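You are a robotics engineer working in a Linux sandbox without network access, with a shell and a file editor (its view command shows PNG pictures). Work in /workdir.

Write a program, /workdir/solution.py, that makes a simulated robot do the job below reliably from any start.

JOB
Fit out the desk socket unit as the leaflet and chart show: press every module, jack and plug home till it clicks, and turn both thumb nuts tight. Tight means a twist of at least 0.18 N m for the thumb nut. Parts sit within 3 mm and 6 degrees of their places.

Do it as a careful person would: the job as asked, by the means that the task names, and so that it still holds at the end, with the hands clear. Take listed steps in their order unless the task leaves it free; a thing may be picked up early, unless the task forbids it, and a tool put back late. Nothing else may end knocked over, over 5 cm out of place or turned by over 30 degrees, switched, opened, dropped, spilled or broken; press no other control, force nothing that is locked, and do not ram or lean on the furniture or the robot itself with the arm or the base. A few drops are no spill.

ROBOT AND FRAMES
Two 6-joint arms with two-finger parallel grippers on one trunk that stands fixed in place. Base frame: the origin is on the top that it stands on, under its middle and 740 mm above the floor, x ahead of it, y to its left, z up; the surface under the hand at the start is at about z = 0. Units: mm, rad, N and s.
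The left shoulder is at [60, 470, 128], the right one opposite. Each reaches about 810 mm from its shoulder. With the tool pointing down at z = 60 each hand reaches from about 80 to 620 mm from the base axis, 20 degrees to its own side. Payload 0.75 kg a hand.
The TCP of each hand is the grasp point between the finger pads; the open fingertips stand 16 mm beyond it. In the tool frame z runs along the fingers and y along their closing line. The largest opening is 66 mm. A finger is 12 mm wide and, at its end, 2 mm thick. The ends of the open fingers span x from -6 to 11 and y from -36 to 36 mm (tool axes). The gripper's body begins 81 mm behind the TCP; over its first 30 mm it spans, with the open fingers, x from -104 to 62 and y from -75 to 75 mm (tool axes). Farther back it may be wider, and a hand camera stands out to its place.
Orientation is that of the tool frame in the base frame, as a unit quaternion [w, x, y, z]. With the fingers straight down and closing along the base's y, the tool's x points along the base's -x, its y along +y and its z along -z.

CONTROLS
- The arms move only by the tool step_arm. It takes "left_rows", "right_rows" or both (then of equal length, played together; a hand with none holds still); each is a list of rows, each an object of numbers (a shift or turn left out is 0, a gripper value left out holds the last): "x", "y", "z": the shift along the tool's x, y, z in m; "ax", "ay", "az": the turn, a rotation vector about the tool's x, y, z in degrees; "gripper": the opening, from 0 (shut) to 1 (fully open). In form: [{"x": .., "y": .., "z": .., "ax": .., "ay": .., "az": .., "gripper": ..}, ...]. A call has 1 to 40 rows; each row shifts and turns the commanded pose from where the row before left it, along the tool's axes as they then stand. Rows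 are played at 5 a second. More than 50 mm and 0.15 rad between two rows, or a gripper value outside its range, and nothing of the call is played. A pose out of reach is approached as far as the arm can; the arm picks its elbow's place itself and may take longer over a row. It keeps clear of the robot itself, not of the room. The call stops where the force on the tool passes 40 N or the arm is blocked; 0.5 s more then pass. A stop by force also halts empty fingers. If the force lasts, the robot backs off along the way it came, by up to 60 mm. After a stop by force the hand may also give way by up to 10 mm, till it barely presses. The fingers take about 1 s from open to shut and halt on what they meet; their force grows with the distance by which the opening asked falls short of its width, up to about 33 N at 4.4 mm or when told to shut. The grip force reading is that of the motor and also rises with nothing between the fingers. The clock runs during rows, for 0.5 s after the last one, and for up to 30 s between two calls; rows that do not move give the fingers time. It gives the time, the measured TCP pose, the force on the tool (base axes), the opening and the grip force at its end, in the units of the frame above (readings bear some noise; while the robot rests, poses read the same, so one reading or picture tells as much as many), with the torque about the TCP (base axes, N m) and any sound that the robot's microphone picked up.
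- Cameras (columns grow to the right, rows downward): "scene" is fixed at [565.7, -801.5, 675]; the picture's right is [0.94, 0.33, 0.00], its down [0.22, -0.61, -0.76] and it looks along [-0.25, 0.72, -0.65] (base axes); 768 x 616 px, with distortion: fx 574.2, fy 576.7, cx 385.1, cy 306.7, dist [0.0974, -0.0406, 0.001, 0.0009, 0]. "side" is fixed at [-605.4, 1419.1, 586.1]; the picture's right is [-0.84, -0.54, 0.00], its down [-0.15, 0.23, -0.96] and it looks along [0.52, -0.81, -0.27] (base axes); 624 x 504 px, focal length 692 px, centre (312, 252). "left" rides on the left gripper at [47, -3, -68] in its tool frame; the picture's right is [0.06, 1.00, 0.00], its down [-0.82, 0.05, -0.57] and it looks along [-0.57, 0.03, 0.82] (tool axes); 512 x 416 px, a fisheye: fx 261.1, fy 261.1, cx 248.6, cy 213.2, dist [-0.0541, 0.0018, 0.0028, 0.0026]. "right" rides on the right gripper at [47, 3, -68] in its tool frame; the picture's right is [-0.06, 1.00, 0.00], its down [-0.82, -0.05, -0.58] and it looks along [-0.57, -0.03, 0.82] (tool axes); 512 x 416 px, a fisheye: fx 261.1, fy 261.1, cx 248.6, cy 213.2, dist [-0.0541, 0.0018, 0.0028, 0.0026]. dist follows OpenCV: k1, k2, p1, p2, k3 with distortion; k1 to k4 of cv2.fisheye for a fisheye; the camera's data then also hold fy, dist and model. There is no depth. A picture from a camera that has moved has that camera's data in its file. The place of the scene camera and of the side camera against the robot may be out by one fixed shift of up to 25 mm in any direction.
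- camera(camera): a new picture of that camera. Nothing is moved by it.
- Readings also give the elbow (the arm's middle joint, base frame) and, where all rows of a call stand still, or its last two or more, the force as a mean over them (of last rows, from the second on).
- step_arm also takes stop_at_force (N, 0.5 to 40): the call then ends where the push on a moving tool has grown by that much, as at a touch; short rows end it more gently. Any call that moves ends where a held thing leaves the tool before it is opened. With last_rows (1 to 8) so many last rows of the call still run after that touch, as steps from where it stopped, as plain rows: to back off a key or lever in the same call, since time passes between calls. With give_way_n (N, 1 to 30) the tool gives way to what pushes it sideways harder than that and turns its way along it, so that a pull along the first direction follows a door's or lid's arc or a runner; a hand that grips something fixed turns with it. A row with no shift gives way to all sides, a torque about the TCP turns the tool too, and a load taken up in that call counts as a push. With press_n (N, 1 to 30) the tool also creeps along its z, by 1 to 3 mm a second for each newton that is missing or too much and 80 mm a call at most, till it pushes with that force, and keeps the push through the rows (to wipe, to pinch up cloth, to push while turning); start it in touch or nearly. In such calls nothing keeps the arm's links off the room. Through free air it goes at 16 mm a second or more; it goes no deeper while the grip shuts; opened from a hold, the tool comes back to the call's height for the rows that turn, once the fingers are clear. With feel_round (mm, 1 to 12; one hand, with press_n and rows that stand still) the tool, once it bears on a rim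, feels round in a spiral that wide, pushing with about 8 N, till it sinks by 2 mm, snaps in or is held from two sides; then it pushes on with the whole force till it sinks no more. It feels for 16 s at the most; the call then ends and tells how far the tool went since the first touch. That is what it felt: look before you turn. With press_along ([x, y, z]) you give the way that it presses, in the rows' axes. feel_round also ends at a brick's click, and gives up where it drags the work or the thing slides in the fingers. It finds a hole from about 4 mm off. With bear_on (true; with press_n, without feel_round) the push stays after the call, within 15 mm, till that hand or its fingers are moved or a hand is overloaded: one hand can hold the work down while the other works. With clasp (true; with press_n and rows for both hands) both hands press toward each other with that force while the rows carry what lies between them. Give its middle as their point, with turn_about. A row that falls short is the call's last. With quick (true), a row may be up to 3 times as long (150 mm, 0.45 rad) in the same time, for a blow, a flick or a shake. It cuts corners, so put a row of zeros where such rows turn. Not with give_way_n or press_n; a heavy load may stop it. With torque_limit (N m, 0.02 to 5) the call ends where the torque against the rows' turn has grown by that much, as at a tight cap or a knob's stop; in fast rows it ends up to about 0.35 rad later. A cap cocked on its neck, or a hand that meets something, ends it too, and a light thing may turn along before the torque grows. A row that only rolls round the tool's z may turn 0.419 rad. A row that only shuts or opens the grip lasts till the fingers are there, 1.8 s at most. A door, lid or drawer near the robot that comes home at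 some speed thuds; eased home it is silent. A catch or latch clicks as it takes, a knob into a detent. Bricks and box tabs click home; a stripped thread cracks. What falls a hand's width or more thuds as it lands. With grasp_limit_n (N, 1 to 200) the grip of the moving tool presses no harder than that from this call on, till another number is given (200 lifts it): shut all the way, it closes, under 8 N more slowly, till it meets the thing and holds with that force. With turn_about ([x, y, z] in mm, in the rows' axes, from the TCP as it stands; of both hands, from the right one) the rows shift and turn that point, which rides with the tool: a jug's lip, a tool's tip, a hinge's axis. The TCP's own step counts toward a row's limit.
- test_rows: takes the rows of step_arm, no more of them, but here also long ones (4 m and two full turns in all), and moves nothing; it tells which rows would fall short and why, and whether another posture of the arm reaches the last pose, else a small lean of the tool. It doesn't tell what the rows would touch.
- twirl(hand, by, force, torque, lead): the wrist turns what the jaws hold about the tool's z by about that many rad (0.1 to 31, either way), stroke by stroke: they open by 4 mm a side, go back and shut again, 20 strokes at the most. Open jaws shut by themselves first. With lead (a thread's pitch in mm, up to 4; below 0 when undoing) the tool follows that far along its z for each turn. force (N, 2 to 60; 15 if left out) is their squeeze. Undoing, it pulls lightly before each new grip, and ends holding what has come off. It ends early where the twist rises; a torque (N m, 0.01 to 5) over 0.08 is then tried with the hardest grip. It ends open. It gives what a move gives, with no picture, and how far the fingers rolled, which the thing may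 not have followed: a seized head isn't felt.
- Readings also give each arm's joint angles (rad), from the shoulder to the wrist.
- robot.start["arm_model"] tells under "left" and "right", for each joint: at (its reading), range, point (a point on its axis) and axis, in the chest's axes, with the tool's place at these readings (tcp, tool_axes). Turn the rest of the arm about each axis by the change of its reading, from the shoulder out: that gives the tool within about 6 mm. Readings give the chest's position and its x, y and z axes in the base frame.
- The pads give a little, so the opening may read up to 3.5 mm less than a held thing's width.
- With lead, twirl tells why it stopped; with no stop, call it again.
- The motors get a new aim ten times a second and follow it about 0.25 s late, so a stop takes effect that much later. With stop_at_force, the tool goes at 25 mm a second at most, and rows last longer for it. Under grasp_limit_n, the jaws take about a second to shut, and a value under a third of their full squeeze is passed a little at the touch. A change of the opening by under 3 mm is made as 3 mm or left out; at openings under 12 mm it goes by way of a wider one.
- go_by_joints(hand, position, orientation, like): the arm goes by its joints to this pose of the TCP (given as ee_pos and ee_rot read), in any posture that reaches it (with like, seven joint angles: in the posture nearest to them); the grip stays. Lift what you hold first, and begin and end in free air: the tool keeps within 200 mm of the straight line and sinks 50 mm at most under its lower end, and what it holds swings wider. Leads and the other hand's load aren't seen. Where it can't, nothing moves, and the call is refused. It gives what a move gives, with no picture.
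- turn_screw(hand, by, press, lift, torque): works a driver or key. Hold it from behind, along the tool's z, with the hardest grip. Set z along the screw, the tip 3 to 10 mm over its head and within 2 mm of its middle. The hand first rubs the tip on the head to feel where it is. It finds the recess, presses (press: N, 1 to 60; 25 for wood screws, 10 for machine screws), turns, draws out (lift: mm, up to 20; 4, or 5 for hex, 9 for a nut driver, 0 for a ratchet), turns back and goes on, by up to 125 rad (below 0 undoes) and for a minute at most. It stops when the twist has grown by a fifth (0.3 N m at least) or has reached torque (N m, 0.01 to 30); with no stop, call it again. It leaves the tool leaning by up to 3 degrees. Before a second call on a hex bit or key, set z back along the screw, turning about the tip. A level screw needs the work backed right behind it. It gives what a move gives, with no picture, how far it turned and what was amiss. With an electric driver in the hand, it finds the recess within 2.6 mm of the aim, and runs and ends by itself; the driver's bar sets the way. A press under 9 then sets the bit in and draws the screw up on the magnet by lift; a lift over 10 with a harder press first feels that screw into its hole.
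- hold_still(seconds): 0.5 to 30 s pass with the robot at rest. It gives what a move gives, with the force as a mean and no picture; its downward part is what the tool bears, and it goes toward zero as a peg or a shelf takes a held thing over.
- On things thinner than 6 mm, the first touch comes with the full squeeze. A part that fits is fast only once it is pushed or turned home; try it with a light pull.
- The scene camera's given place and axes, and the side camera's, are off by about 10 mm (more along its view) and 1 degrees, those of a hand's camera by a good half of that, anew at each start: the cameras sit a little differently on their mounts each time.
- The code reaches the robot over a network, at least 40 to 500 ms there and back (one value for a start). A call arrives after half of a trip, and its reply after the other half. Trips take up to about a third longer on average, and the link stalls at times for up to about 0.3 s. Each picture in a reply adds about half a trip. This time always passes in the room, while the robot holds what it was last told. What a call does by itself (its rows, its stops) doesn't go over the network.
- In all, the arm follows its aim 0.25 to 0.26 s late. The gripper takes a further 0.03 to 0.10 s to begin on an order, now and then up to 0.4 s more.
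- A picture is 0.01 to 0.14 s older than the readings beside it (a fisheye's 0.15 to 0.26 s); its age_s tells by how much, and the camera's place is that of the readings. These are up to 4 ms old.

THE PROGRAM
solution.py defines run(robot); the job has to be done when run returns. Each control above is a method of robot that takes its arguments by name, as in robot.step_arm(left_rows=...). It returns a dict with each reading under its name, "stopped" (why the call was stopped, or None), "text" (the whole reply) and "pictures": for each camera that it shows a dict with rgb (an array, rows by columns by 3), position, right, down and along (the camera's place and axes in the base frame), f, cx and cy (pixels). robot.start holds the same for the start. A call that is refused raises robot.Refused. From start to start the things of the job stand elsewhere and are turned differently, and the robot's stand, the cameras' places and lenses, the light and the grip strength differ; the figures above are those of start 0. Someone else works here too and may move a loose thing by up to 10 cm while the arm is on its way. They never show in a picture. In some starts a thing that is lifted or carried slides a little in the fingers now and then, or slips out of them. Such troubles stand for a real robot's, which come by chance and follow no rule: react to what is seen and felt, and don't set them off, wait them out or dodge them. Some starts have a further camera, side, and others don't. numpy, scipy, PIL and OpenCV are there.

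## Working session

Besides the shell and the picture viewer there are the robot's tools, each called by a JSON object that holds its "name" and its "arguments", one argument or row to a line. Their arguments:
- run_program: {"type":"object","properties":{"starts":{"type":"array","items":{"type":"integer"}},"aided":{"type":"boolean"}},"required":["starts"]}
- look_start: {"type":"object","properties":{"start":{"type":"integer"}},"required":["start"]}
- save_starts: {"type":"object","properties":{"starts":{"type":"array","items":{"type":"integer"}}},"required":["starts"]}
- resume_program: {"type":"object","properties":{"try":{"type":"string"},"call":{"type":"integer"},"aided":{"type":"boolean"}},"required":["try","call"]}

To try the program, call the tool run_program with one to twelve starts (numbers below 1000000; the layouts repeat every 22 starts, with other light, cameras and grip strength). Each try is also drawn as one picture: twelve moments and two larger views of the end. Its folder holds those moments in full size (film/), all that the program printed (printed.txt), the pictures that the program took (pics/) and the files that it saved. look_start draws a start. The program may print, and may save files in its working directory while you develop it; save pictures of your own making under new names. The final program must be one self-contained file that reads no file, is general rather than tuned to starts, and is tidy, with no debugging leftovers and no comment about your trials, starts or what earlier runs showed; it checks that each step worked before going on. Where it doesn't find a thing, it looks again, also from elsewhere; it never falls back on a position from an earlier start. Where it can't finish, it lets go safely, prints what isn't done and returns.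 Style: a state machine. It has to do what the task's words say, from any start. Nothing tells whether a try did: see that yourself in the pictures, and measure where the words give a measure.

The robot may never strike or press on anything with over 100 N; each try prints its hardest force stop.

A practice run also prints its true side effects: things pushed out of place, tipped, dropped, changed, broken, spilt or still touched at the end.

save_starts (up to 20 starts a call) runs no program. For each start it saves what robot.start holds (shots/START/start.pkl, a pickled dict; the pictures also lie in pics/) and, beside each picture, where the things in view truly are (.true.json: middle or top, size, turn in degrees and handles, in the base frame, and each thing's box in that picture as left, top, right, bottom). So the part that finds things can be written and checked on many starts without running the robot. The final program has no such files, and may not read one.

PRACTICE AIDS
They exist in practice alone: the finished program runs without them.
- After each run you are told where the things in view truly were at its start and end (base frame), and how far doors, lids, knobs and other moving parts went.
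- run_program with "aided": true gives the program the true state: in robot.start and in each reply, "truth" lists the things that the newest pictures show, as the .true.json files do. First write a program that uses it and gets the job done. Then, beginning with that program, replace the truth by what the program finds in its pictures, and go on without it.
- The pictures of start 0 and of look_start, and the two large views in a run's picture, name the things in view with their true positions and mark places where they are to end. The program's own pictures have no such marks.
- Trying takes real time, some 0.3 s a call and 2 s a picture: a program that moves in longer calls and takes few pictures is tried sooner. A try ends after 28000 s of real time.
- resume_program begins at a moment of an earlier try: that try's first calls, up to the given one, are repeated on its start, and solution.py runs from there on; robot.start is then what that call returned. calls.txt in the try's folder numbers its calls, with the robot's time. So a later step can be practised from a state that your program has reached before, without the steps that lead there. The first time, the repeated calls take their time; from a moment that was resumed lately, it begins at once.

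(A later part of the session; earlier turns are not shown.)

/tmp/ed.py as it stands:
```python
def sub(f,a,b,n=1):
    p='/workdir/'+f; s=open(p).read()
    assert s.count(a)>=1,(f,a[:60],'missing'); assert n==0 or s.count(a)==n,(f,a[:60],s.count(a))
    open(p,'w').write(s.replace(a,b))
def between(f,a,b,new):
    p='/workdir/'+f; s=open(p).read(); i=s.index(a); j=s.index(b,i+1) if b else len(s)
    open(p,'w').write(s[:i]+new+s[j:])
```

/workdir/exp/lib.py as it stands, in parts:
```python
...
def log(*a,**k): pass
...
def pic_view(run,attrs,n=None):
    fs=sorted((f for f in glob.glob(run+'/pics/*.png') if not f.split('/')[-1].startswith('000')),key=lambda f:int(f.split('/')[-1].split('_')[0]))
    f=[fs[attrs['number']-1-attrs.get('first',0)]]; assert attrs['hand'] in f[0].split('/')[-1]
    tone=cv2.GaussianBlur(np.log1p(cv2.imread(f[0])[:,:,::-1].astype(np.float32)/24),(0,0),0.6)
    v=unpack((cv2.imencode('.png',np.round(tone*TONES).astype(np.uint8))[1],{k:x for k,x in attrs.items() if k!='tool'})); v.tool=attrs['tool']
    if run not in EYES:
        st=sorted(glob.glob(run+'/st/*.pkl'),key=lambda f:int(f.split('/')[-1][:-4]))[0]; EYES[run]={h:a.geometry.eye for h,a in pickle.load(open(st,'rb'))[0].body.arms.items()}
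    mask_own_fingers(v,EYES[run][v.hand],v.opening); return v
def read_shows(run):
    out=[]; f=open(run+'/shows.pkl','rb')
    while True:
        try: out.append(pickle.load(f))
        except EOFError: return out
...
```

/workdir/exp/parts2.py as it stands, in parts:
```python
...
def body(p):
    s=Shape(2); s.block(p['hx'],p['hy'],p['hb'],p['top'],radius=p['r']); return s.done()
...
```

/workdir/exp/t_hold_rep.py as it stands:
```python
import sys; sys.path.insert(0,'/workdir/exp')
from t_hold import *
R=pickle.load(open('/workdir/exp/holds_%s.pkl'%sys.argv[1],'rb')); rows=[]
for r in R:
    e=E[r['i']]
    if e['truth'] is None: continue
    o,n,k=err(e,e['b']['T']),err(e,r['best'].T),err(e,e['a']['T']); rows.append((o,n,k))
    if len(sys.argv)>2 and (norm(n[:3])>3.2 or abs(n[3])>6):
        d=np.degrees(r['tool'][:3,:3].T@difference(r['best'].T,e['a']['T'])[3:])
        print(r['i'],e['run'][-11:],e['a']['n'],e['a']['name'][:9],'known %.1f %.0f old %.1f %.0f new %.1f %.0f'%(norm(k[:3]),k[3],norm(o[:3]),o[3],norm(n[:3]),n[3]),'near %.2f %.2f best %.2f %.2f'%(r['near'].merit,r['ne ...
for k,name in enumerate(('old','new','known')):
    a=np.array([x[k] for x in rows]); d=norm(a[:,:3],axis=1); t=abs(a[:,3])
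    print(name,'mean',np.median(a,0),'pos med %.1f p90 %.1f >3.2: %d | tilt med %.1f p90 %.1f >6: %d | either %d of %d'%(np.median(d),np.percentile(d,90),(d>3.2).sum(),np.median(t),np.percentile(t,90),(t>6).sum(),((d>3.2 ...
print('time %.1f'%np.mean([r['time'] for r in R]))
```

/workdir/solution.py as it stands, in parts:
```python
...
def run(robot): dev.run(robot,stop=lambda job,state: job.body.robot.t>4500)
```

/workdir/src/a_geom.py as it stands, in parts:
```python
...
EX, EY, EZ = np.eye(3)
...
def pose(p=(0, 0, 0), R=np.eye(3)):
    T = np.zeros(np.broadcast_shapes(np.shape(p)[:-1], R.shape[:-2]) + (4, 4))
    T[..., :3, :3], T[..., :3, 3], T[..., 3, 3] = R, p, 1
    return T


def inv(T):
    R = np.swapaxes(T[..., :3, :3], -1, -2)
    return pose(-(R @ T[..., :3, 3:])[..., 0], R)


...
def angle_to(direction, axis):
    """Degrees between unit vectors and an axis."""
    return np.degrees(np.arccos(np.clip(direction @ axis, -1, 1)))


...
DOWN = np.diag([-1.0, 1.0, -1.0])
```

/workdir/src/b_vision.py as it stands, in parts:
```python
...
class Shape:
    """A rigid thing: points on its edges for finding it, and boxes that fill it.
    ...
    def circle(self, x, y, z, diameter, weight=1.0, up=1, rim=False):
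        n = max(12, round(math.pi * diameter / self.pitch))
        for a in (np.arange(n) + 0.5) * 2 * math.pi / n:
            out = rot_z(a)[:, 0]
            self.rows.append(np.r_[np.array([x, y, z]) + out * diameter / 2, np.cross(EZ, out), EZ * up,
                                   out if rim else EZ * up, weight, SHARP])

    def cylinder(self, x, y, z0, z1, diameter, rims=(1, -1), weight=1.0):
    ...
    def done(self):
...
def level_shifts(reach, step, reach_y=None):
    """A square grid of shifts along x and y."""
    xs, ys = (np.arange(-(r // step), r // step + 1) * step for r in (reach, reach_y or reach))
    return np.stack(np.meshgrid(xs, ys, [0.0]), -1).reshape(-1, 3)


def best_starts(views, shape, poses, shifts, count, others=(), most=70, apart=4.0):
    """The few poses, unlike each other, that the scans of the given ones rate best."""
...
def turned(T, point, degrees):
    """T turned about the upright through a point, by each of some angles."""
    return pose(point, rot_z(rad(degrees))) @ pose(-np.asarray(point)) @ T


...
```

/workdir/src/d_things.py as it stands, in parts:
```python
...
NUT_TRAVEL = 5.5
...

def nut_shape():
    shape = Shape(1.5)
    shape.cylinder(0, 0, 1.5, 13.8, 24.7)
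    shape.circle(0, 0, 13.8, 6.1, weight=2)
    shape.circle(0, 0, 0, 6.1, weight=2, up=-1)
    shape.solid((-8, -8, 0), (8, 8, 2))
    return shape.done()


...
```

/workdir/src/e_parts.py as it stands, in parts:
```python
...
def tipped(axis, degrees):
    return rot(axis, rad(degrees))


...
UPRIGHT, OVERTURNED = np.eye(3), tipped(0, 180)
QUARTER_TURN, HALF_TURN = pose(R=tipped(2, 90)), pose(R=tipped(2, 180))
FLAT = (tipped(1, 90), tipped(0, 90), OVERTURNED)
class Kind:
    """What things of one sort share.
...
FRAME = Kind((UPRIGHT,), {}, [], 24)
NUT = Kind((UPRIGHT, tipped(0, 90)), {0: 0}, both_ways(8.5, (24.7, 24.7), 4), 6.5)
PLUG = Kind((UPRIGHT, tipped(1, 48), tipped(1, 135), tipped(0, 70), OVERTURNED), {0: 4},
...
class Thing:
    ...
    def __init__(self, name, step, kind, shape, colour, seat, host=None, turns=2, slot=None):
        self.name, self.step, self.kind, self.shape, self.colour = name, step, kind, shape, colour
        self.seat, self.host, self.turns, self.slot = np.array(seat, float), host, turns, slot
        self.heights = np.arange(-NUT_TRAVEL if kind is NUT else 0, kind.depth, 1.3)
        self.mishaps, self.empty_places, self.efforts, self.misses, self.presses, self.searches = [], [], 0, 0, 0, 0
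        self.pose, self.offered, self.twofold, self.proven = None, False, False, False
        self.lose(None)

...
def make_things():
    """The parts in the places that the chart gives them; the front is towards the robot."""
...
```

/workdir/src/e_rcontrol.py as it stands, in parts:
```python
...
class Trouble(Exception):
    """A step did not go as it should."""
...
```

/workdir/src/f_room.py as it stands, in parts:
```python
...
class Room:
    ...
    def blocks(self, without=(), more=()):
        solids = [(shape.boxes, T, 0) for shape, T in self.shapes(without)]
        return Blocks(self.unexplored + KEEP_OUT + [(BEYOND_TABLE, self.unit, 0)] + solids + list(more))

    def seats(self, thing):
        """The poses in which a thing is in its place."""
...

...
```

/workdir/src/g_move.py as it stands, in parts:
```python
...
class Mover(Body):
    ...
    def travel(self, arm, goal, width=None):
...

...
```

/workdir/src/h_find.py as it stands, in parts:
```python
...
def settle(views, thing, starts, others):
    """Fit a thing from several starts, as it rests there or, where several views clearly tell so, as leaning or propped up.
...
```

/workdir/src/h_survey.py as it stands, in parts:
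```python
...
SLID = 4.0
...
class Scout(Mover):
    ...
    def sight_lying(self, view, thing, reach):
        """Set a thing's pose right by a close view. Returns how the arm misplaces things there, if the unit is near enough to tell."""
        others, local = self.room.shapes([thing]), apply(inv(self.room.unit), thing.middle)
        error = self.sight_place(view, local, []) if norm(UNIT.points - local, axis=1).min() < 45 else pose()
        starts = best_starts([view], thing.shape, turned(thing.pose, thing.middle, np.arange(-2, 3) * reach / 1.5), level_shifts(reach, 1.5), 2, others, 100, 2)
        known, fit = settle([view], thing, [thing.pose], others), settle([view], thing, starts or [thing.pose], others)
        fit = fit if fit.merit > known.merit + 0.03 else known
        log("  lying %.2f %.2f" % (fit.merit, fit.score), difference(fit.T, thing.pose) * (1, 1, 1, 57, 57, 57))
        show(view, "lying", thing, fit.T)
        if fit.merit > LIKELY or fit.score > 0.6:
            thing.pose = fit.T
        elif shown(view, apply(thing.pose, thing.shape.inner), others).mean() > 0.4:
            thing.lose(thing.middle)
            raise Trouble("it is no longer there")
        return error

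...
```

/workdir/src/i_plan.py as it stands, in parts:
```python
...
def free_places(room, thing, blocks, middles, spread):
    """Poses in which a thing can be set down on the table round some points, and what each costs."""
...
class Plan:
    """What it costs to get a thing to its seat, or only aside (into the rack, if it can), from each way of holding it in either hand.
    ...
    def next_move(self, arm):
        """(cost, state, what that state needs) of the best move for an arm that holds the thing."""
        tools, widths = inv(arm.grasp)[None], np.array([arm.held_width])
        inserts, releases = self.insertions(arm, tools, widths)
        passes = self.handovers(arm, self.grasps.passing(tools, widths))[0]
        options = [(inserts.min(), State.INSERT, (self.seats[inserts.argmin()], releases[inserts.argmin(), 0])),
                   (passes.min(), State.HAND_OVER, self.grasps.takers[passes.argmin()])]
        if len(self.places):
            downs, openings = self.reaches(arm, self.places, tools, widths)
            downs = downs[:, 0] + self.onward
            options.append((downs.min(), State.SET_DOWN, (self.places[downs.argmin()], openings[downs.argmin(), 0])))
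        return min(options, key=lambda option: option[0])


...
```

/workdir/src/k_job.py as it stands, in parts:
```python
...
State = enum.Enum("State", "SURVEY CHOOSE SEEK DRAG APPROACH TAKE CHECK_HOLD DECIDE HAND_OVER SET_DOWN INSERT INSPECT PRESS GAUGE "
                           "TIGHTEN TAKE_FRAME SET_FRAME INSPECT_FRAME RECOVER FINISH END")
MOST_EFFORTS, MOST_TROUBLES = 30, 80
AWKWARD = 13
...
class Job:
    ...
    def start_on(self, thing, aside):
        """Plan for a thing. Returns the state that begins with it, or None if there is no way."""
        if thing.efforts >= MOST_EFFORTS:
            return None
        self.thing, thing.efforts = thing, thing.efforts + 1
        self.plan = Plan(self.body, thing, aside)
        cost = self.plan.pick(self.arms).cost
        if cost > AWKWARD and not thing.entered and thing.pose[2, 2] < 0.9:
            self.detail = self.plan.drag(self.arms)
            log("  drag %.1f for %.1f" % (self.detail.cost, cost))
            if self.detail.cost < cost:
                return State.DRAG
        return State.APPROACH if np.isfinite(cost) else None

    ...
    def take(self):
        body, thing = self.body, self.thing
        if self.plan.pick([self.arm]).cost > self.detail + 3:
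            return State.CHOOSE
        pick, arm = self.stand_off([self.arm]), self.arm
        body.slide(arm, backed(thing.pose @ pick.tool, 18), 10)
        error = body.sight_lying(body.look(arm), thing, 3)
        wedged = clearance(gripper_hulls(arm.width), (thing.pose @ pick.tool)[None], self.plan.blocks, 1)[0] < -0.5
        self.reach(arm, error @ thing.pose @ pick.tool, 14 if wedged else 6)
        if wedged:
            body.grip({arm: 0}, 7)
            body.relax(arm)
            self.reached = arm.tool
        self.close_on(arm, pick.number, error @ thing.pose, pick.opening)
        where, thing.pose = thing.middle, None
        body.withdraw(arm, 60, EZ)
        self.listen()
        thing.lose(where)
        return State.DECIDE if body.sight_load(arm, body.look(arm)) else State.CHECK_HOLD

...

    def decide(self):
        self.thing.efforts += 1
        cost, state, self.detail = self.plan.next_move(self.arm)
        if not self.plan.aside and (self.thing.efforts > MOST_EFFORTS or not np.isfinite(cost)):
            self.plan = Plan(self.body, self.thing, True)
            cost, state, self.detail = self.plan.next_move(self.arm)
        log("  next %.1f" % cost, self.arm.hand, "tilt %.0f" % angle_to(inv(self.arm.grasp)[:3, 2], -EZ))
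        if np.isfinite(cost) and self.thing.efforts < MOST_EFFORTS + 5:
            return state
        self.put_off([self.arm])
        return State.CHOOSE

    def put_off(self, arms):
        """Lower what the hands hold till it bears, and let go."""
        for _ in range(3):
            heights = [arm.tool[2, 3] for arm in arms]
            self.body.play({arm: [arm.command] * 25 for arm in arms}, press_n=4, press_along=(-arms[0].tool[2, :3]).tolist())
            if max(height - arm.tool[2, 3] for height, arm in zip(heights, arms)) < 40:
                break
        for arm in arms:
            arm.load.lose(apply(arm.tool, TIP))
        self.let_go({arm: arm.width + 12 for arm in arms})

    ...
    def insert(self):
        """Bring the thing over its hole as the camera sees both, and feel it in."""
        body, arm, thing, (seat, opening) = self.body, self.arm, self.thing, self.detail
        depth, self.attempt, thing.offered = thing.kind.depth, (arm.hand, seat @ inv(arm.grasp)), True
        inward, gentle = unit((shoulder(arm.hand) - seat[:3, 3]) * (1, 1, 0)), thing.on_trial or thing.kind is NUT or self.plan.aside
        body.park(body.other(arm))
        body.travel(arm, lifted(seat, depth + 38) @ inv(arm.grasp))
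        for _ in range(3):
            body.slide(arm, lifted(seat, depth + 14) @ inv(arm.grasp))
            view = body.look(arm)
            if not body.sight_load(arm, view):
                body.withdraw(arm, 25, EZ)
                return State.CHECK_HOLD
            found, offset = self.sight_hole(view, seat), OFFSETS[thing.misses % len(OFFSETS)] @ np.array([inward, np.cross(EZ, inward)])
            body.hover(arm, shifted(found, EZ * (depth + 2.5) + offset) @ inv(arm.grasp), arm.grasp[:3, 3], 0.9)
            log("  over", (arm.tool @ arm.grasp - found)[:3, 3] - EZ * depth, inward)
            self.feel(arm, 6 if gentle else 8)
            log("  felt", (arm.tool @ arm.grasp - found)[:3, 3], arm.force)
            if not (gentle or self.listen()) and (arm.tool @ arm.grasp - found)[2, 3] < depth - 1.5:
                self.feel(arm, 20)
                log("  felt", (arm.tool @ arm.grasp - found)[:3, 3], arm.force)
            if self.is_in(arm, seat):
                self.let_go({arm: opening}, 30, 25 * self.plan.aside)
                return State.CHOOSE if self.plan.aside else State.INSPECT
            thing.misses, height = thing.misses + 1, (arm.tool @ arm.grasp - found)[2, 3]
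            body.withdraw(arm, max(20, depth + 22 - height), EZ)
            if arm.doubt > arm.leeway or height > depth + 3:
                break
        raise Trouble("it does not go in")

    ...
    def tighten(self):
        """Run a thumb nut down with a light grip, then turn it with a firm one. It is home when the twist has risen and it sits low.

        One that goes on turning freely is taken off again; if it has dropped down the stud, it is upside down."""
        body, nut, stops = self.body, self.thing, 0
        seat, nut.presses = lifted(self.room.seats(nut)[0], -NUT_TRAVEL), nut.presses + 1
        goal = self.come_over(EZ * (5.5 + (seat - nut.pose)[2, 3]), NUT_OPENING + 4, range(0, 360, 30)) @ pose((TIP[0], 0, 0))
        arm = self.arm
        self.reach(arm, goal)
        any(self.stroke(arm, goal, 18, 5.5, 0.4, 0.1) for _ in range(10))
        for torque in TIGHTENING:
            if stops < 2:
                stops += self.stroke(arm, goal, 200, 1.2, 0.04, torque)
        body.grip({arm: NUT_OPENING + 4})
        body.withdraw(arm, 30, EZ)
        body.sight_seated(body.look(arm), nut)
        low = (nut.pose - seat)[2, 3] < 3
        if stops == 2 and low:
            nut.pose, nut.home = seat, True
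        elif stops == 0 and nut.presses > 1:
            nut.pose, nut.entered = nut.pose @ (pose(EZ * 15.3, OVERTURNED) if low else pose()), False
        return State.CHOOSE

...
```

```bash
cd /workdir && cat src/0_head.py && sed -n 1,82p src/d_things.py && cat exp/t_nut.py | head -40 && cat exp/t_find.py | head -50
```

```text
"""Fits out the desk socket unit: modules, jacks, top frame, thumb nuts, safety plug and charger, dongles.

The hands' cameras first look at the unit from several postures, which tells how the arms' readings err, and then at the
whole table, where each part is found by its colour and edges. A planner picks for each part the hand, the grasp and any
hand-over or regrasp that brings it upright over its seat; it is felt into the hole, pushed till it clicks and then looked at.
Job, at the end of the file, is the state machine."""


# ---------------------------------------------------------------- the gripper

OPENING = 66.0
TIP = np.array([2.5, 0, 14.5])


def finger_section(z, width):
    """The x and y that a finger spans at a given z of the tool."""
    back = TIP[2] - z
    inner = width / 2 + 0.1 * back
    return (-2.7 - 0.366 * min(back, 66), 7.7 + 0.19 * back if back < 54 else 26.0,
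            inner, inner + min(2.0 + 0.32 * max(back, 0), 16.5))


def finger_shape(width):
    """The edges of both fingers that the hand's own camera sees."""
    shape = Shape(1.5)
    for side in (-1, 1):
        def at(x, z, out=0.0):
            return x, side * (width / 2 + 1.51 - 0.1 * z + out), z

        for a, b in (((7.6, 14.5), (-2.6, 14.5)), ((-2.6, 14.5), (-25.3, -47.6)), ((1.2, -3.9), (9.2, -44.7)),
                     ((9.2, -44.7), (18.1, -54.1)), ((15.8, -57.2), (-0.9, -57.1)), ((7.6, 14.5, 1.9), (13.2, -14.8, 9.8))):
            shape.edge(at(*a), at(*b), -side * EY)
        for x in (10.8, -1.3, -13.4):
            shape.outline([at(x + math.cos(a), -63.4 + math.sin(a)) for a in np.arange(8) * math.pi / 4], -side * EY)
    shape.solid((0, 0, -201), (1, 1, -200))
    return shape.done()


BODY_BOXES = np.array([[(-26, -76, -112), (26, 76, -77)], [(-106, -24, -138), (-56, 24, -81)], [(-60, -26, -132), (-20, 26, -97)],
                       [(24, -10, -92), (62, 10, -64)], [(-40, -36, -170), (28, 36, -105)], [(-36, -36, -232), (36, 36, -165)]], float)


def surface(box, pitch):
    """Points on the faces of a box."""
    axes = [np.linspace(lo, hi, int((hi - lo) / pitch) + 2) for lo, hi in box.T]
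    grid = np.stack(np.meshgrid(*axes), -1).reshape(-1, 3)
    return grid[((grid == box[0]) | (grid == box[1])).any(1)]


def finger_corners(widths, levels):
    """The eight corners of each piece of what the two fingers sweep between some openings, cut at the levels."""
    pieces = []
    for side, pair in itertools.product((-1, 1), zip(levels, levels[1:])):
        sections = [finger_section(z, min(widths))[:3] + finger_section(z, max(widths))[3:] for z in pair]
        pieces.append([(sections[k][i], side * sections[k][2 + j], pair[k]) for i, j, k in np.ndindex(2, 2, 2)])
    return np.array(pieces)


def strike_out(view, points):
    """Strike out the pixels that a convex solid fills, given by points on it in the camera's axes."""
    points = points[points[:, 2] > 0]
    if len(points):
        hull = cv2.convexHull(np.round(view.pixels(points)).astype(np.int32))
        cv2.fillConvexPoly(view.free, hull, 0)
        cv2.polylines(view.free, [hull], True, 0, 4)


def mask_own_fingers(view, mount, width):
    """Strike out the pixels that the hand's own fingers fill."""
    levels = (14.5, 4, -8, -20, -30, -39, -40, -56, -75)
    for side in (-1, 1):
        for pair in zip(levels, levels[1:]):
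            rings = []
            for z in pair:
                x0, x1, y0, y1 = finger_section(z, width)
                rings.append(surface(np.array([(x0, y0, z), (x1, y1 + 1, z)]), 8) * (1, side, 1))
            strike_out(view, apply(inv(mount), np.concatenate(rings)))


# ---------------------------------------------------------------- the unit and its parts, in the unit's axes

HOUSING_TOP, BAY, PITCH = 38.0, 44.3, 48.0
RACK_X, RACK_TOP = -110.0, 23.8
STUD_Y, STUD_TOP = 186.2, 62.1
FRAME_X, FRAME_WIDTH, STAND_TOP = 100.0, 58.2, 12.0
NUT_TRAVEL = 5.5


import sys; sys.path.insert(0,'/workdir/exp')
from lib import *
run='/workdir/runs/038_start82'
S=[s for s in read_shows(run) if 'nut' in s['name'] and s['tag'] in('lying','load')]
def mk(dc,hc,H=13.8):
    shape = Shape(1.5)
    shape.cylinder(0, 0, hc, H, 24.7); shape.cylinder(0,0,0,hc,dc)
    shape.circle(0, 0, H, 6.1, weight=2); shape.circle(0, 0, 0, 6.1, weight=2, up=-1)
    return shape.done()
V=[(pic_view(run,s['view']),s) for s in S if s['n'] in (756,759,773,776,792,795,763,781,800,803,804)]
for dc in (15.8,16.2,16.6,17):
    row=[]
    for hc in (3.3,3.6,3.9,4.2,4.5):
        sh=mk(dc,hc); sc=[]
        for v,s in V:
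            T=s['T']@pose(EZ*13.8,OVERTURNED)
            sc.append(max(fit_shape([v],sh,shifted(T,d),firm((3,3,0.4) if s['tag']=='lying' else 2,0.7),(),(6,4,3,2),most=300).score for d in ((0,0,0),(1.5,0,0),(-1.5,0,0),(0,1.5,0),(0,-1.5,0))))
        row.append(np.mean(sc))
    print(dc,np.round(row,3))
sh=mk(16,4); ims=[]
for v,s in V[:11]:
    T=s['T']@pose(EZ*13.8,OVERTURNED)
    f=max((fit_shape([v],sh,shifted(T,d),firm((3,3,0.4) if s['tag']=='lying' else 2,0.7),(),(6,4,3,2),most=300) for d in ((0,0,0),(1.5,0,0),(-1.5,0,0),(0,1.5,0),(0,-1.5,0))),key=lambda f:f.score)
    ims.append(label(zoom(v,apply(f.T,sh.middle),20,[(sh,f.T)],200),'%d %.2f'%(s['n'],f.score)))
mont(ims,6,'/workdir/v/a.png')
"""offline: find things in the wide views of a batch. args: runprefix [modules|all] [starts]"""
import sys; sys.path.insert(0,'/workdir/exp')
from t_mod import *
want=[int(a) for a in sys.argv[3:]]
for run in sorted(glob.glob('/workdir/runs/'+sys.argv[1]+'*'),key=lambda r:int(r.split('start')[-1])):
    s=int(run.split('start')[-1])
    if want and s not in want: continue
    views,job,L,off=load(run); room=job.room; t0=time.process_time()
    loose=[t for t in room.things if t.kind is not FRAME]
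    for t in loose: t.lose(None)
    if sys.argv[2]=='modules': loose=[t for t in loose if t.kind is MODULE]
    find_things(views,loose,room,True); first={t:t.merit for t in loose}
    find_things(views,[t for t in loose if t.merit<SURE],room,False); out=[]
    for k,th in enumerate(loose):
        if th.pose is None: out.append(th.name+' NONE'); continue
        if th.kind in (NUT,PLUG): out.append('%.2f'%th.merit); continue
        t=L[k+1] if k<7 else min(L,key=lambda t:norm(np.array(t['centre'])+off-th.middle)); d=norm(np.array(t['centre'])+off-th.middle); tilt=angle_to(th.pose[:3,2],EZ)
        dy=(np.degrees(np.arctan2(th.pose[1,0],th.pose[0,0]))-t['yaw']-90+90)%180-90 if k<6 else 0
        out.append('%.2f'%th.merit+(' <%s d%.0f tilt %.0f/%.0f yaw %.0f>'%(th.name,d,tilt,t['tilt'],dy) if d>5 or abs(tilt-t['tilt'])>10 or abs(dy)>6 else ''))
    print(s,' '.join(out),'%.0fs'%(time.process_time()-t0),flush=True)
```

```bash
cd /workdir && cp -r src old/src_1145 && python - <<'EOF'
import sys; sys.path.insert(0,'exp')
from ed import *
f='src/d_things.py'
between(f,"def nut_shape():","\n\n\n",'''def nut_shape():
    """A disc on a narrow collar."""
    shape = Shape(1.5)
    shape.cylinder(0, 0, 4, NUT_HEIGHT, 24.7)
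    shape.cylinder(0, 0, 0, 4, 16)
    shape.circle(0, 0, NUT_HEIGHT, 6.1, weight=2)
    shape.circle(0, 0, 0, 6.1, weight=2, up=-1)
    return shape.done()''')
sub(f,"NUT_TRAVEL = 5.5","NUT_HEIGHT, NUT_TRAVEL = 13.8, 5.5")
f='src/e_parts.py'
sub(f,"NUT = Kind((UPRIGHT, tipped(0, 90)),","NUT = Kind((UPRIGHT, OVERTURNED, tipped(0, 90)),")
sub(f,"        self.mishaps, self.empty_places, self.efforts, self.misses, self.presses, self.searches = [], [], 0, 0, 0, 0\n",
"        self.mishaps, self.empty_places = [], []\n        self.efforts = self.drags = self.misses = self.fruitless = self.presses = self.searches = 0\n")
f='src/i_plan.py'
sub(f,'''        options = [(inserts.min(), State.INSERT, (self.seats[inserts.argmin()], releases[inserts.argmin(), 0])),
                   (passes.min(), State.HAND_OVER, self.grasps.takers[passes.argmin()])]
''','''        doubt = 1.2 * self.thing.fruitless ** 2
        options = [(inserts.min() + doubt, State.INSERT, (self.seats[inserts.argmin()], releases[inserts.argmin(), 0])),
                   (passes.min() + doubt, State.HAND_OVER, self.grasps.takers[passes.argmin()])]
''')
sub(f,'''"""(cost, state, what that state needs) of the best move for an arm that holds the thing."""''','''"""(cost, state, what that state needs) of the best move for an arm that holds the thing; after fruitless tries it is set down."""''')
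f='src/k_job.py'
sub(f,"MOST_EFFORTS, MOST_TROUBLES = 30, 80","MOST_EFFORTS, MOST_FRUITLESS, MOST_TROUBLES = 60, 4, 100")
sub(f,"            if self.detail.cost < cost:\n                return State.DRAG","            if self.detail.cost + thing.drags < cost:\n                thing.drags += 1\n                return State.DRAG")
sub(f,"        where, thing.pose = thing.middle, None\n","        where, thing.pose, thing.fruitless = thing.middle, None, 0\n")
sub(f,'''        raise Trouble("it does not go in")''','''        thing.fruitless += 1
        raise Trouble("it does not go in")''')
sub(f,"pose(EZ * 15.3, OVERTURNED)","pose(EZ * NUT_HEIGHT, OVERTURNED)")
between(f,"    def decide(self):","    def put_off(",'''    def decide(self):
        """Pick the next move with the held thing. If there is none, lay it on a free part of the table, however it is held."""
        thing, arm = self.thing, self.arm
        thing.efforts += 1
        cost, state, self.detail = self.plan.next_move(arm)
        if not self.plan.aside and (thing.efforts > MOST_EFFORTS or not np.isfinite(cost)):
            self.plan = Plan(self.body, thing, True)
            cost, state, self.detail = self.plan.next_move(arm)
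        log("  next %.1f" % cost, self.arm.hand, "tilt %.0f" % angle_to(inv(self.arm.grasp)[:3, 2], -EZ))
        if np.isfinite(cost) and thing.efforts < MOST_EFFORTS + 5 and (thing.fruitless < MOST_FRUITLESS or state is State.SET_DOWN):
            return state
        places, costs = free_places(self.room, thing, self.room.blocks(), ((250, 330 * SIDE[arm.hand]),), 150)
        with contextlib.suppress(Trouble, ValueError):
            self.body.travel(arm, pose(np.r_[places[costs.argmin(), :2, 3], 110], DOWN))
        self.put_off([arm])
        return State.CHOOSE

''')
EOF
head -12 src/a_geom.py; cat build.py; grep -n "def cylinder" -A16 src/b_vision.py; grep -n "def done" -A22 src/b_vision.py; grep -n "def apart" -A8 src/b_vision.py
```

```text
import collections
import contextlib
import enum
import itertools
import math
import re

import cv2
import numpy as np
from scipy.spatial.transform import Rotation

HANDS = ("left", "right")
"""python build.py final|dev [resume] : writes solution.py"""
import sys,glob,re
mode=sys.argv[1]
if mode=='dev':
    extra=sys.argv[2] if len(sys.argv)>2 else ''
    open('solution.py','w').write("import sys; sys.path.insert(0,'/workdir/exp')\nimport dev\nfrom lib import *\ndef run(robot): dev.run(robot%s)\n"%(','+extra if extra else ''))
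else:
    text=open('src/0_head.py').read()+''.join(open(f).read() for f in sorted(glob.glob('src/[a-y]_*.py')))
    text=''.join(l for l in text.splitlines(True) if not re.match(r'\s*(log|show)\(',l))
    compile(text,'solution.py','exec')
    open('solution.py','w').write(text); print(len(text.splitlines()),'lines')
144:    def cylinder(self, x, y, z0, z1, diameter, rims=(1, -1), weight=1.0):
145-        for up in rims:
146-            self.circle(x, y, z1 if up > 0 else z0, diameter, weight, up, rim=True)
147-        step = 2 * math.pi / (24 if diameter > 10 else 12)
148-        for a in np.arange(0, 2 * math.pi - 1e-6, step):
149-            p = np.array([x, y, 0]) + rot_z(a)[:, 0] * diameter / 2
150-            self.edge(p + EZ * z0, p + EZ * z1, rot_z(a - step / 2)[:, 0], rot_z(a + step / 2)[:, 0], weight, CONTOUR)
151-        for a in (0.25, 0.6, 0.97, 1.32) if diameter > 10 else (0.785,):
152-            u, v = math.cos(a) * diameter / 2, math.sin(a) * diameter / 2
153-            self.solid((x - u, y - v, z0), (x + u, y + v, z1))
154-
155-    def done(self):
156-        rows = np.array(self.rows)
157-        self.points, self.tangents, self.n1, self.n2 = (rows[:, i:i + 3].copy() for i in (0, 3, 6, 9))
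158-        self.weights, self.styles = rows[:, 12].copy(), rows[:, 13].astype(int)
159-        self.boxes, self.cores = np.array(self.boxes), np.array(self.cores)
160-        self.lo, self.hi = self.boxes[:, 0].min(0), self.boxes[:, 1].max(0)
155:    def done(self):
156-        rows = np.array(self.rows)
157-        self.points, self.tangents, self.n1, self.n2 = (rows[:, i:i + 3].copy() for i in (0, 3, 6, 9))
158-        self.weights, self.styles = rows[:, 12].copy(), rows[:, 13].astype(int)
159-        self.boxes, self.cores = np.array(self.boxes), np.array(self.cores)
160-        self.lo, self.hi = self.boxes[:, 0].min(0), self.boxes[:, 1].max(0)
161-        self.middle, self.radius = (self.lo + self.hi) / 2, norm(self.hi - self.lo) / 2
162-        self.corners = box_corners(self.boxes).reshape(-1, 3)
163-        sizes = self.boxes[:, 1] - self.boxes[:, 0]
164-        pick = np.searchsorted(np.cumsum(sizes.prod(1)), (np.arange(60) + 0.5) / 60 * sizes.prod(1).sum())
165-        scatter = np.outer(np.arange(60), (0.8192, 0.6710, 0.5497)) % 1 - 0.5
166-        self.inner = self.boxes.mean(1)[pick] + scatter * np.maximum(sizes[pick] - 3, 0)
167-        del self.rows
168-        return self
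169-
170-    def apart(self, A, B):
171-        """How far its corners are apart at the most between two poses."""
172-        return norm(apply(A, self.corners) - apply(B, self.corners), axis=1).max()
173-
174-    def facing(self, eye):
175-        """Which edge points are turned to an eye given in the shape's axes."""
176-        d = unit(eye - self.points)
177-        c1, c2 = (d * self.n1).sum(1), (d * self.n2).sum(1)
170:    def apart(self, A, B):
171-        """How far its corners are apart at the most between two poses."""
172-        return norm(apply(A, self.corners) - apply(B, self.corners), axis=1).max()
173-
174-    def facing(self, eye):
175-        """Which edge points are turned to an eye given in the shape's axes."""
176-        d = unit(eye - self.points)
177-        c1, c2 = (d * self.n1).sum(1), (d * self.n2).sum(1)
178-        return np.choose(self.styles, [np.maximum(c1, c2) > 0.08, (c1 > 0) != (c2 > 0), np.minimum(c1, c2) > 0.15])
```

```bash
cd /workdir && cat > exp/t_nut2.py <<'EOF'
import sys; sys.path.insert(0,'/workdir/exp')
from lib import *
from multiprocessing import Pool
nut=[t for t in make_things() if t.kind is NUT][0]
def one(run):
    out=[]
    for s in read_shows(run):
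        if 'nut' in s['name'] and s['tag']=='lying' and s['T'][2,3]<30:
            v=pic_view(run,s['view']); r=[]
            for T in (s['T'],s['T']@pose(EZ*13.8,OVERTURNED)):
                st=best_starts([v],nut.shape,[T],level_shifts(4,1),2,[],100,2)
                f=settle([v],nut,[T]+st,[]); r+=[f.merit,f.score]
            out.append((run[-11:],s['n'],'%.0f'%s['T'][2,2],np.round(r,2)))
    return out
if __name__=='__main__':
    with Pool(2) as p: R=sum(p.map(one,sorted(glob.glob('/workdir/runs/03[458]_*'))),[])
    a=np.array([r[3] for r in R]); print(len(a),np.percentile(a,(0,5,50,95,100),axis=0))
    for r in R:
        if r[3][2]>r[3][0]-0.06: print(*r)
EOF
timeout 550 python exp/t_nut2.py
```

```text
203 [[0.02 0.04 0.02 0.03]
 [0.73 0.49 0.52 0.19]
 [0.82 0.64 0.63 0.29]
 [0.88 0.78 0.73 0.44]
 [0.93 0.9  0.85 0.64]]
/034_start5 900 1 [0.05 0.09 0.06 0.1 ]
035_start44 798 1 [0.73 0.43 0.69 0.48]
035_start48 796 1 [0.02 0.04 0.02 0.03]
038_start82 756 1 [0.7  0.4  0.79 0.57]
038_start82 759 1 [0.7  0.49 0.81 0.59]
038_start82 773 1 [0.79 0.61 0.85 0.64]
038_start82 776 1 [0.73 0.53 0.83 0.58]
038_start82 792 1 [0.72 0.43 0.78 0.55]
038_start82 795 1 [0.64 0.4  0.75 0.53]
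```

```bash
cd /workdir && python - <<'EOF'
import sys; sys.path.insert(0,'exp')
from ed import *
f='src/h_survey.py'
between(f,"        starts = best_starts([view], thing.shape, turned(thing.pose, thing.middle, np.arange(-2, 3)",'        log("  lying','''        fit = settle([view], thing, [thing.pose], others)
        for T in [thing.pose] + [thing.pose @ NUT_FLIP] * (thing.kind is NUT and reach > SLID):
            poses = turned(T, thing.middle, np.arange(-2, 3) * reach / 1.5)
            rival = settle([view], thing, best_starts([view], thing.shape, poses, level_shifts(reach, 1.5), 2, others, 100, 2) or [T], others)
            fit = rival if rival.merit > fit.merit + 0.03 else fit
''')
sub('src/e_parts.py',"QUARTER_TURN, HALF_TURN = pose(R=tipped(2, 90)), pose(R=tipped(2, 180))","QUARTER_TURN, HALF_TURN, NUT_FLIP = pose(R=tipped(2, 90)), pose(R=tipped(2, 180)), pose(EZ * NUT_HEIGHT, OVERTURNED)")
sub('src/k_job.py',"nut.pose @ (pose(EZ * NUT_HEIGHT, OVERTURNED) if low else pose()), False","nut.pose @ NUT_FLIP if low else nut.pose, False")
EOF
(timeout 570 python exp/t_hold.py v5 && python exp/t_hold_rep.py v5 v) 2>&1 | tail -20
```

```text
78 034_start19 1296 charger known 26.9 -75 old 18.7 -41 new 18.2 -42 near 0.34 0.21 best 0.63 0.51 [  0. -91.  -0.] w 34.9
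79 034_start19 1379 charger known 22.4 -129 old 19.4 -128 new 18.9 -129 near 0.46 0.27 best 0.52 0.39 [-0.  2.  0.] w 21.8
105 035_start47 656 green jac known 9.5 -8 old 1.7 -8 new 9.4 -8 near 0.47 0.23 best 0.47 0.23 [ 0. -0.  0.] w 14.8
159 035_start61 743 yellow ja known 3.4 0 old 4.6 -0 new 3.4 -0 near 0.64 0.42 best 0.64 0.42 [ 0. -0.  0.] w 19.7
181 038_start67 1271 receiver known 2.4 -20 old 8.6 -35 new 10.8 -24 near 0.42 0.32 best 0.58 0.42 [ 14. -34.   9.] w 14.8
182 038_start67 1292 receiver known 11.3 -48 old 10.9 -48 new 13.6 -16 near 0.46 0.28 best 0.53 0.48 [24. -8. 37.] w 14.8
183 038_start67 1302 receiver known 10.6 -49 old 13.4 -44 new 9.8 -37 near 0.54 0.36 best 0.54 0.36 [12. -2. 11.] w 14.8
184 038_start67 1320 receiver known 14.7 -52 old 1.2 2 new 3.4 13 near 0.42 0.31 best 0.51 0.35 [  18. -114.    5.] w 14.8
old mean [-0.1   0.17  0.5  -0.02] pos med 1.1 p90 2.4 >3.2: 12 | tilt med 0.4 p90 2.0 >6: 10 | either 15 of 233
new mean [-0.2   0.13  0.54 -0.02] pos med 1.0 p90 1.8 >3.2: 8 | tilt med 0.5 p90 1.5 >6: 7 | either 8 of 233
known mean [-0.18  0.19  0.48 -0.1 ] pos med 2.1 p90 7.2 >3.2: 83 | tilt med 0.8 p90 8.1 >6: 28 | either 85 of 233
time 0.9
```

```bash
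cd /workdir && (timeout 570 python exp/t_find.py 038 all > /tmp/f38.txt 2>&1 &  timeout 570 python exp/t_find.py 035 all > /tmp/f35.txt 2>&1; wait); cat /tmp/f38.txt /tmp/f35.txt | cut -c1-220
```

```text
66 0.79 0.85 0.77 0.84 0.79 0.88 0.85 0.84 0.83 0.86 0.88 0.85 0.82 0.85 0.80 0.78 0.86 0.71 3s
67 0.86 0.78 0.82 0.85 0.87 0.81 0.85 0.84 0.83 0.82 0.83 0.86 0.84 0.81 0.84 0.69 0.84 0.72 12s
71 0.82 0.76 0.81 0.86 0.85 0.86 0.82 0.88 0.83 0.89 0.86 0.84 0.87 0.83 0.83 0.82 0.89 0.75 2s
73 0.81 0.78 0.80 0.86 0.81 0.87 0.81 0.88 0.84 0.83 0.88 0.88 0.81 0.87 0.80 0.80 0.87 0.70 3s
78 0.78 0.79 0.78 0.83 0.80 0.74 0.80 0.82 0.81 0.83 0.81 0.83 0.79 0.82 0.80 0.70 0.85 0.72 18s
79 0.84 0.80 0.86 0.84 0.86 0.83 0.85 0.86 0.86 0.83 0.88 0.87 0.87 0.87 0.89 0.79 0.87 0.76 3s
80 0.83 0.84 0.80 0.84 0.79 0.88 0.85 0.83 0.84 0.85 0.87 0.83 0.82 0.85 0.83 0.82 0.87 0.70 2s
81 0.78 0.78 0.74 0.83 0.86 0.88 0.87 0.88 0.87 0.83 0.86 0.85 0.81 0.83 0.84 0.76 0.84 0.70 2s
82 0.78 0.71 0.84 0.81 0.87 0.78 0.79 0.80 0.80 0.79 0.82 0.85 0.86 0.83 0.78 0.77 0.87 0.72 2s
84 0.77 0.82 0.80 0.85 0.81 0.88 0.84 0.88 0.82 0.81 0.86 0.75 0.84 0.82 0.84 0.70 0.87 0.70 2s
86 0.70 0.81 0.79 0.84 0.81 0.80 0.84 0.83 0.86 0.81 0.85 0.82 0.81 0.81 0.81 0.76 0.84 0.70 12s
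87 0.78 0.76 0.81 0.86 0.81 0.77 0.80 0.85 0.81 0.80 0.82 0.82 0.84 0.82 0.82 0.74 0.88 0.70 2s
44 0.75 0.80 0.75 <red socket d6 tilt 0/0 yaw 1> 0.84 0.76 0.85 0.85 0.84 0.83 0.83 0.83 0.82 0.78 0.82 0.78 0.77 0.85 0.72 2s
46 0.85 0.80 0.85 0.80 0.88 0.80 0.76 0.81 0.78 0.82 0.79 0.78 0.89 0.85 0.63 0.80 0.83 0.72 19s
47 0.86 0.80 0.84 0.83 0.83 0.85 0.80 0.85 0.84 0.82 0.86 0.87 0.87 0.83 0.81 0.81 0.87 0.75 2s
48 0.79 0.81 0.84 0.86 0.78 0.82 0.84 0.86 0.85 0.86 0.82 0.89 0.87 0.82 0.80 0.82 0.90 0.74 2s
50 0.80 0.79 0.81 0.83 0.83 0.80 0.83 0.86 0.84 0.88 0.83 0.89 0.88 0.80 0.83 0.76 0.84 0.71 3s
51 0.84 0.81 0.82 0.86 0.84 0.86 0.84 0.88 0.86 0.84 0.88 0.89 0.88 0.82 0.82 0.80 0.88 0.70 14s
52 0.76 0.76 0.87 0.84 0.85 0.77 0.81 0.89 0.82 0.85 0.82 0.88 0.83 0.86 0.86 0.79 0.86 0.76 2s
53 0.81 0.81 0.87 0.84 0.84 0.84 0.83 0.86 0.88 0.86 0.85 0.89 0.89 0.85 0.84 0.80 0.89 0.74 2s
54 0.85 0.80 0.83 0.86 0.87 0.83 0.88 0.83 0.85 0.84 0.87 0.87 0.86 0.83 0.86 0.76 0.85 0.73 2s
55 0.78 0.82 0.78 0.87 0.84 0.82 0.85 0.85 0.88 0.88 0.87 0.83 0.82 0.82 0.81 0.74 0.87 0.74 2s
61 0.82 0.77 0.81 0.87 0.85 0.85 0.82 0.87 0.88 0.85 0.86 0.85 0.86 0.83 0.77 0.76 0.86 0.72 3s
63 0.77 0.82 0.84 0.84 0.86 0.88 0.84 0.83 0.87 0.85 0.89 0.86 0.87 0.85 0.77 0.81 0.90 0.72 2s
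```

```bash
cd /workdir && python build.py final && python -c "import solution" && python build.py dev "stop=lambda job,state: job.body.robot.t>5500" && cat solution.py && cp -r src old/src_1200; df -h /workdir | tail -1; du -sh runs
```

```text
2895 lines
import sys; sys.path.insert(0,'/workdir/exp')
import dev
from lib import *
def run(robot): dev.run(robot,stop=lambda job,state: job.body.robot.t>5500)
/dev/vda        252G   13G   69G  16% /
11G	runs
```

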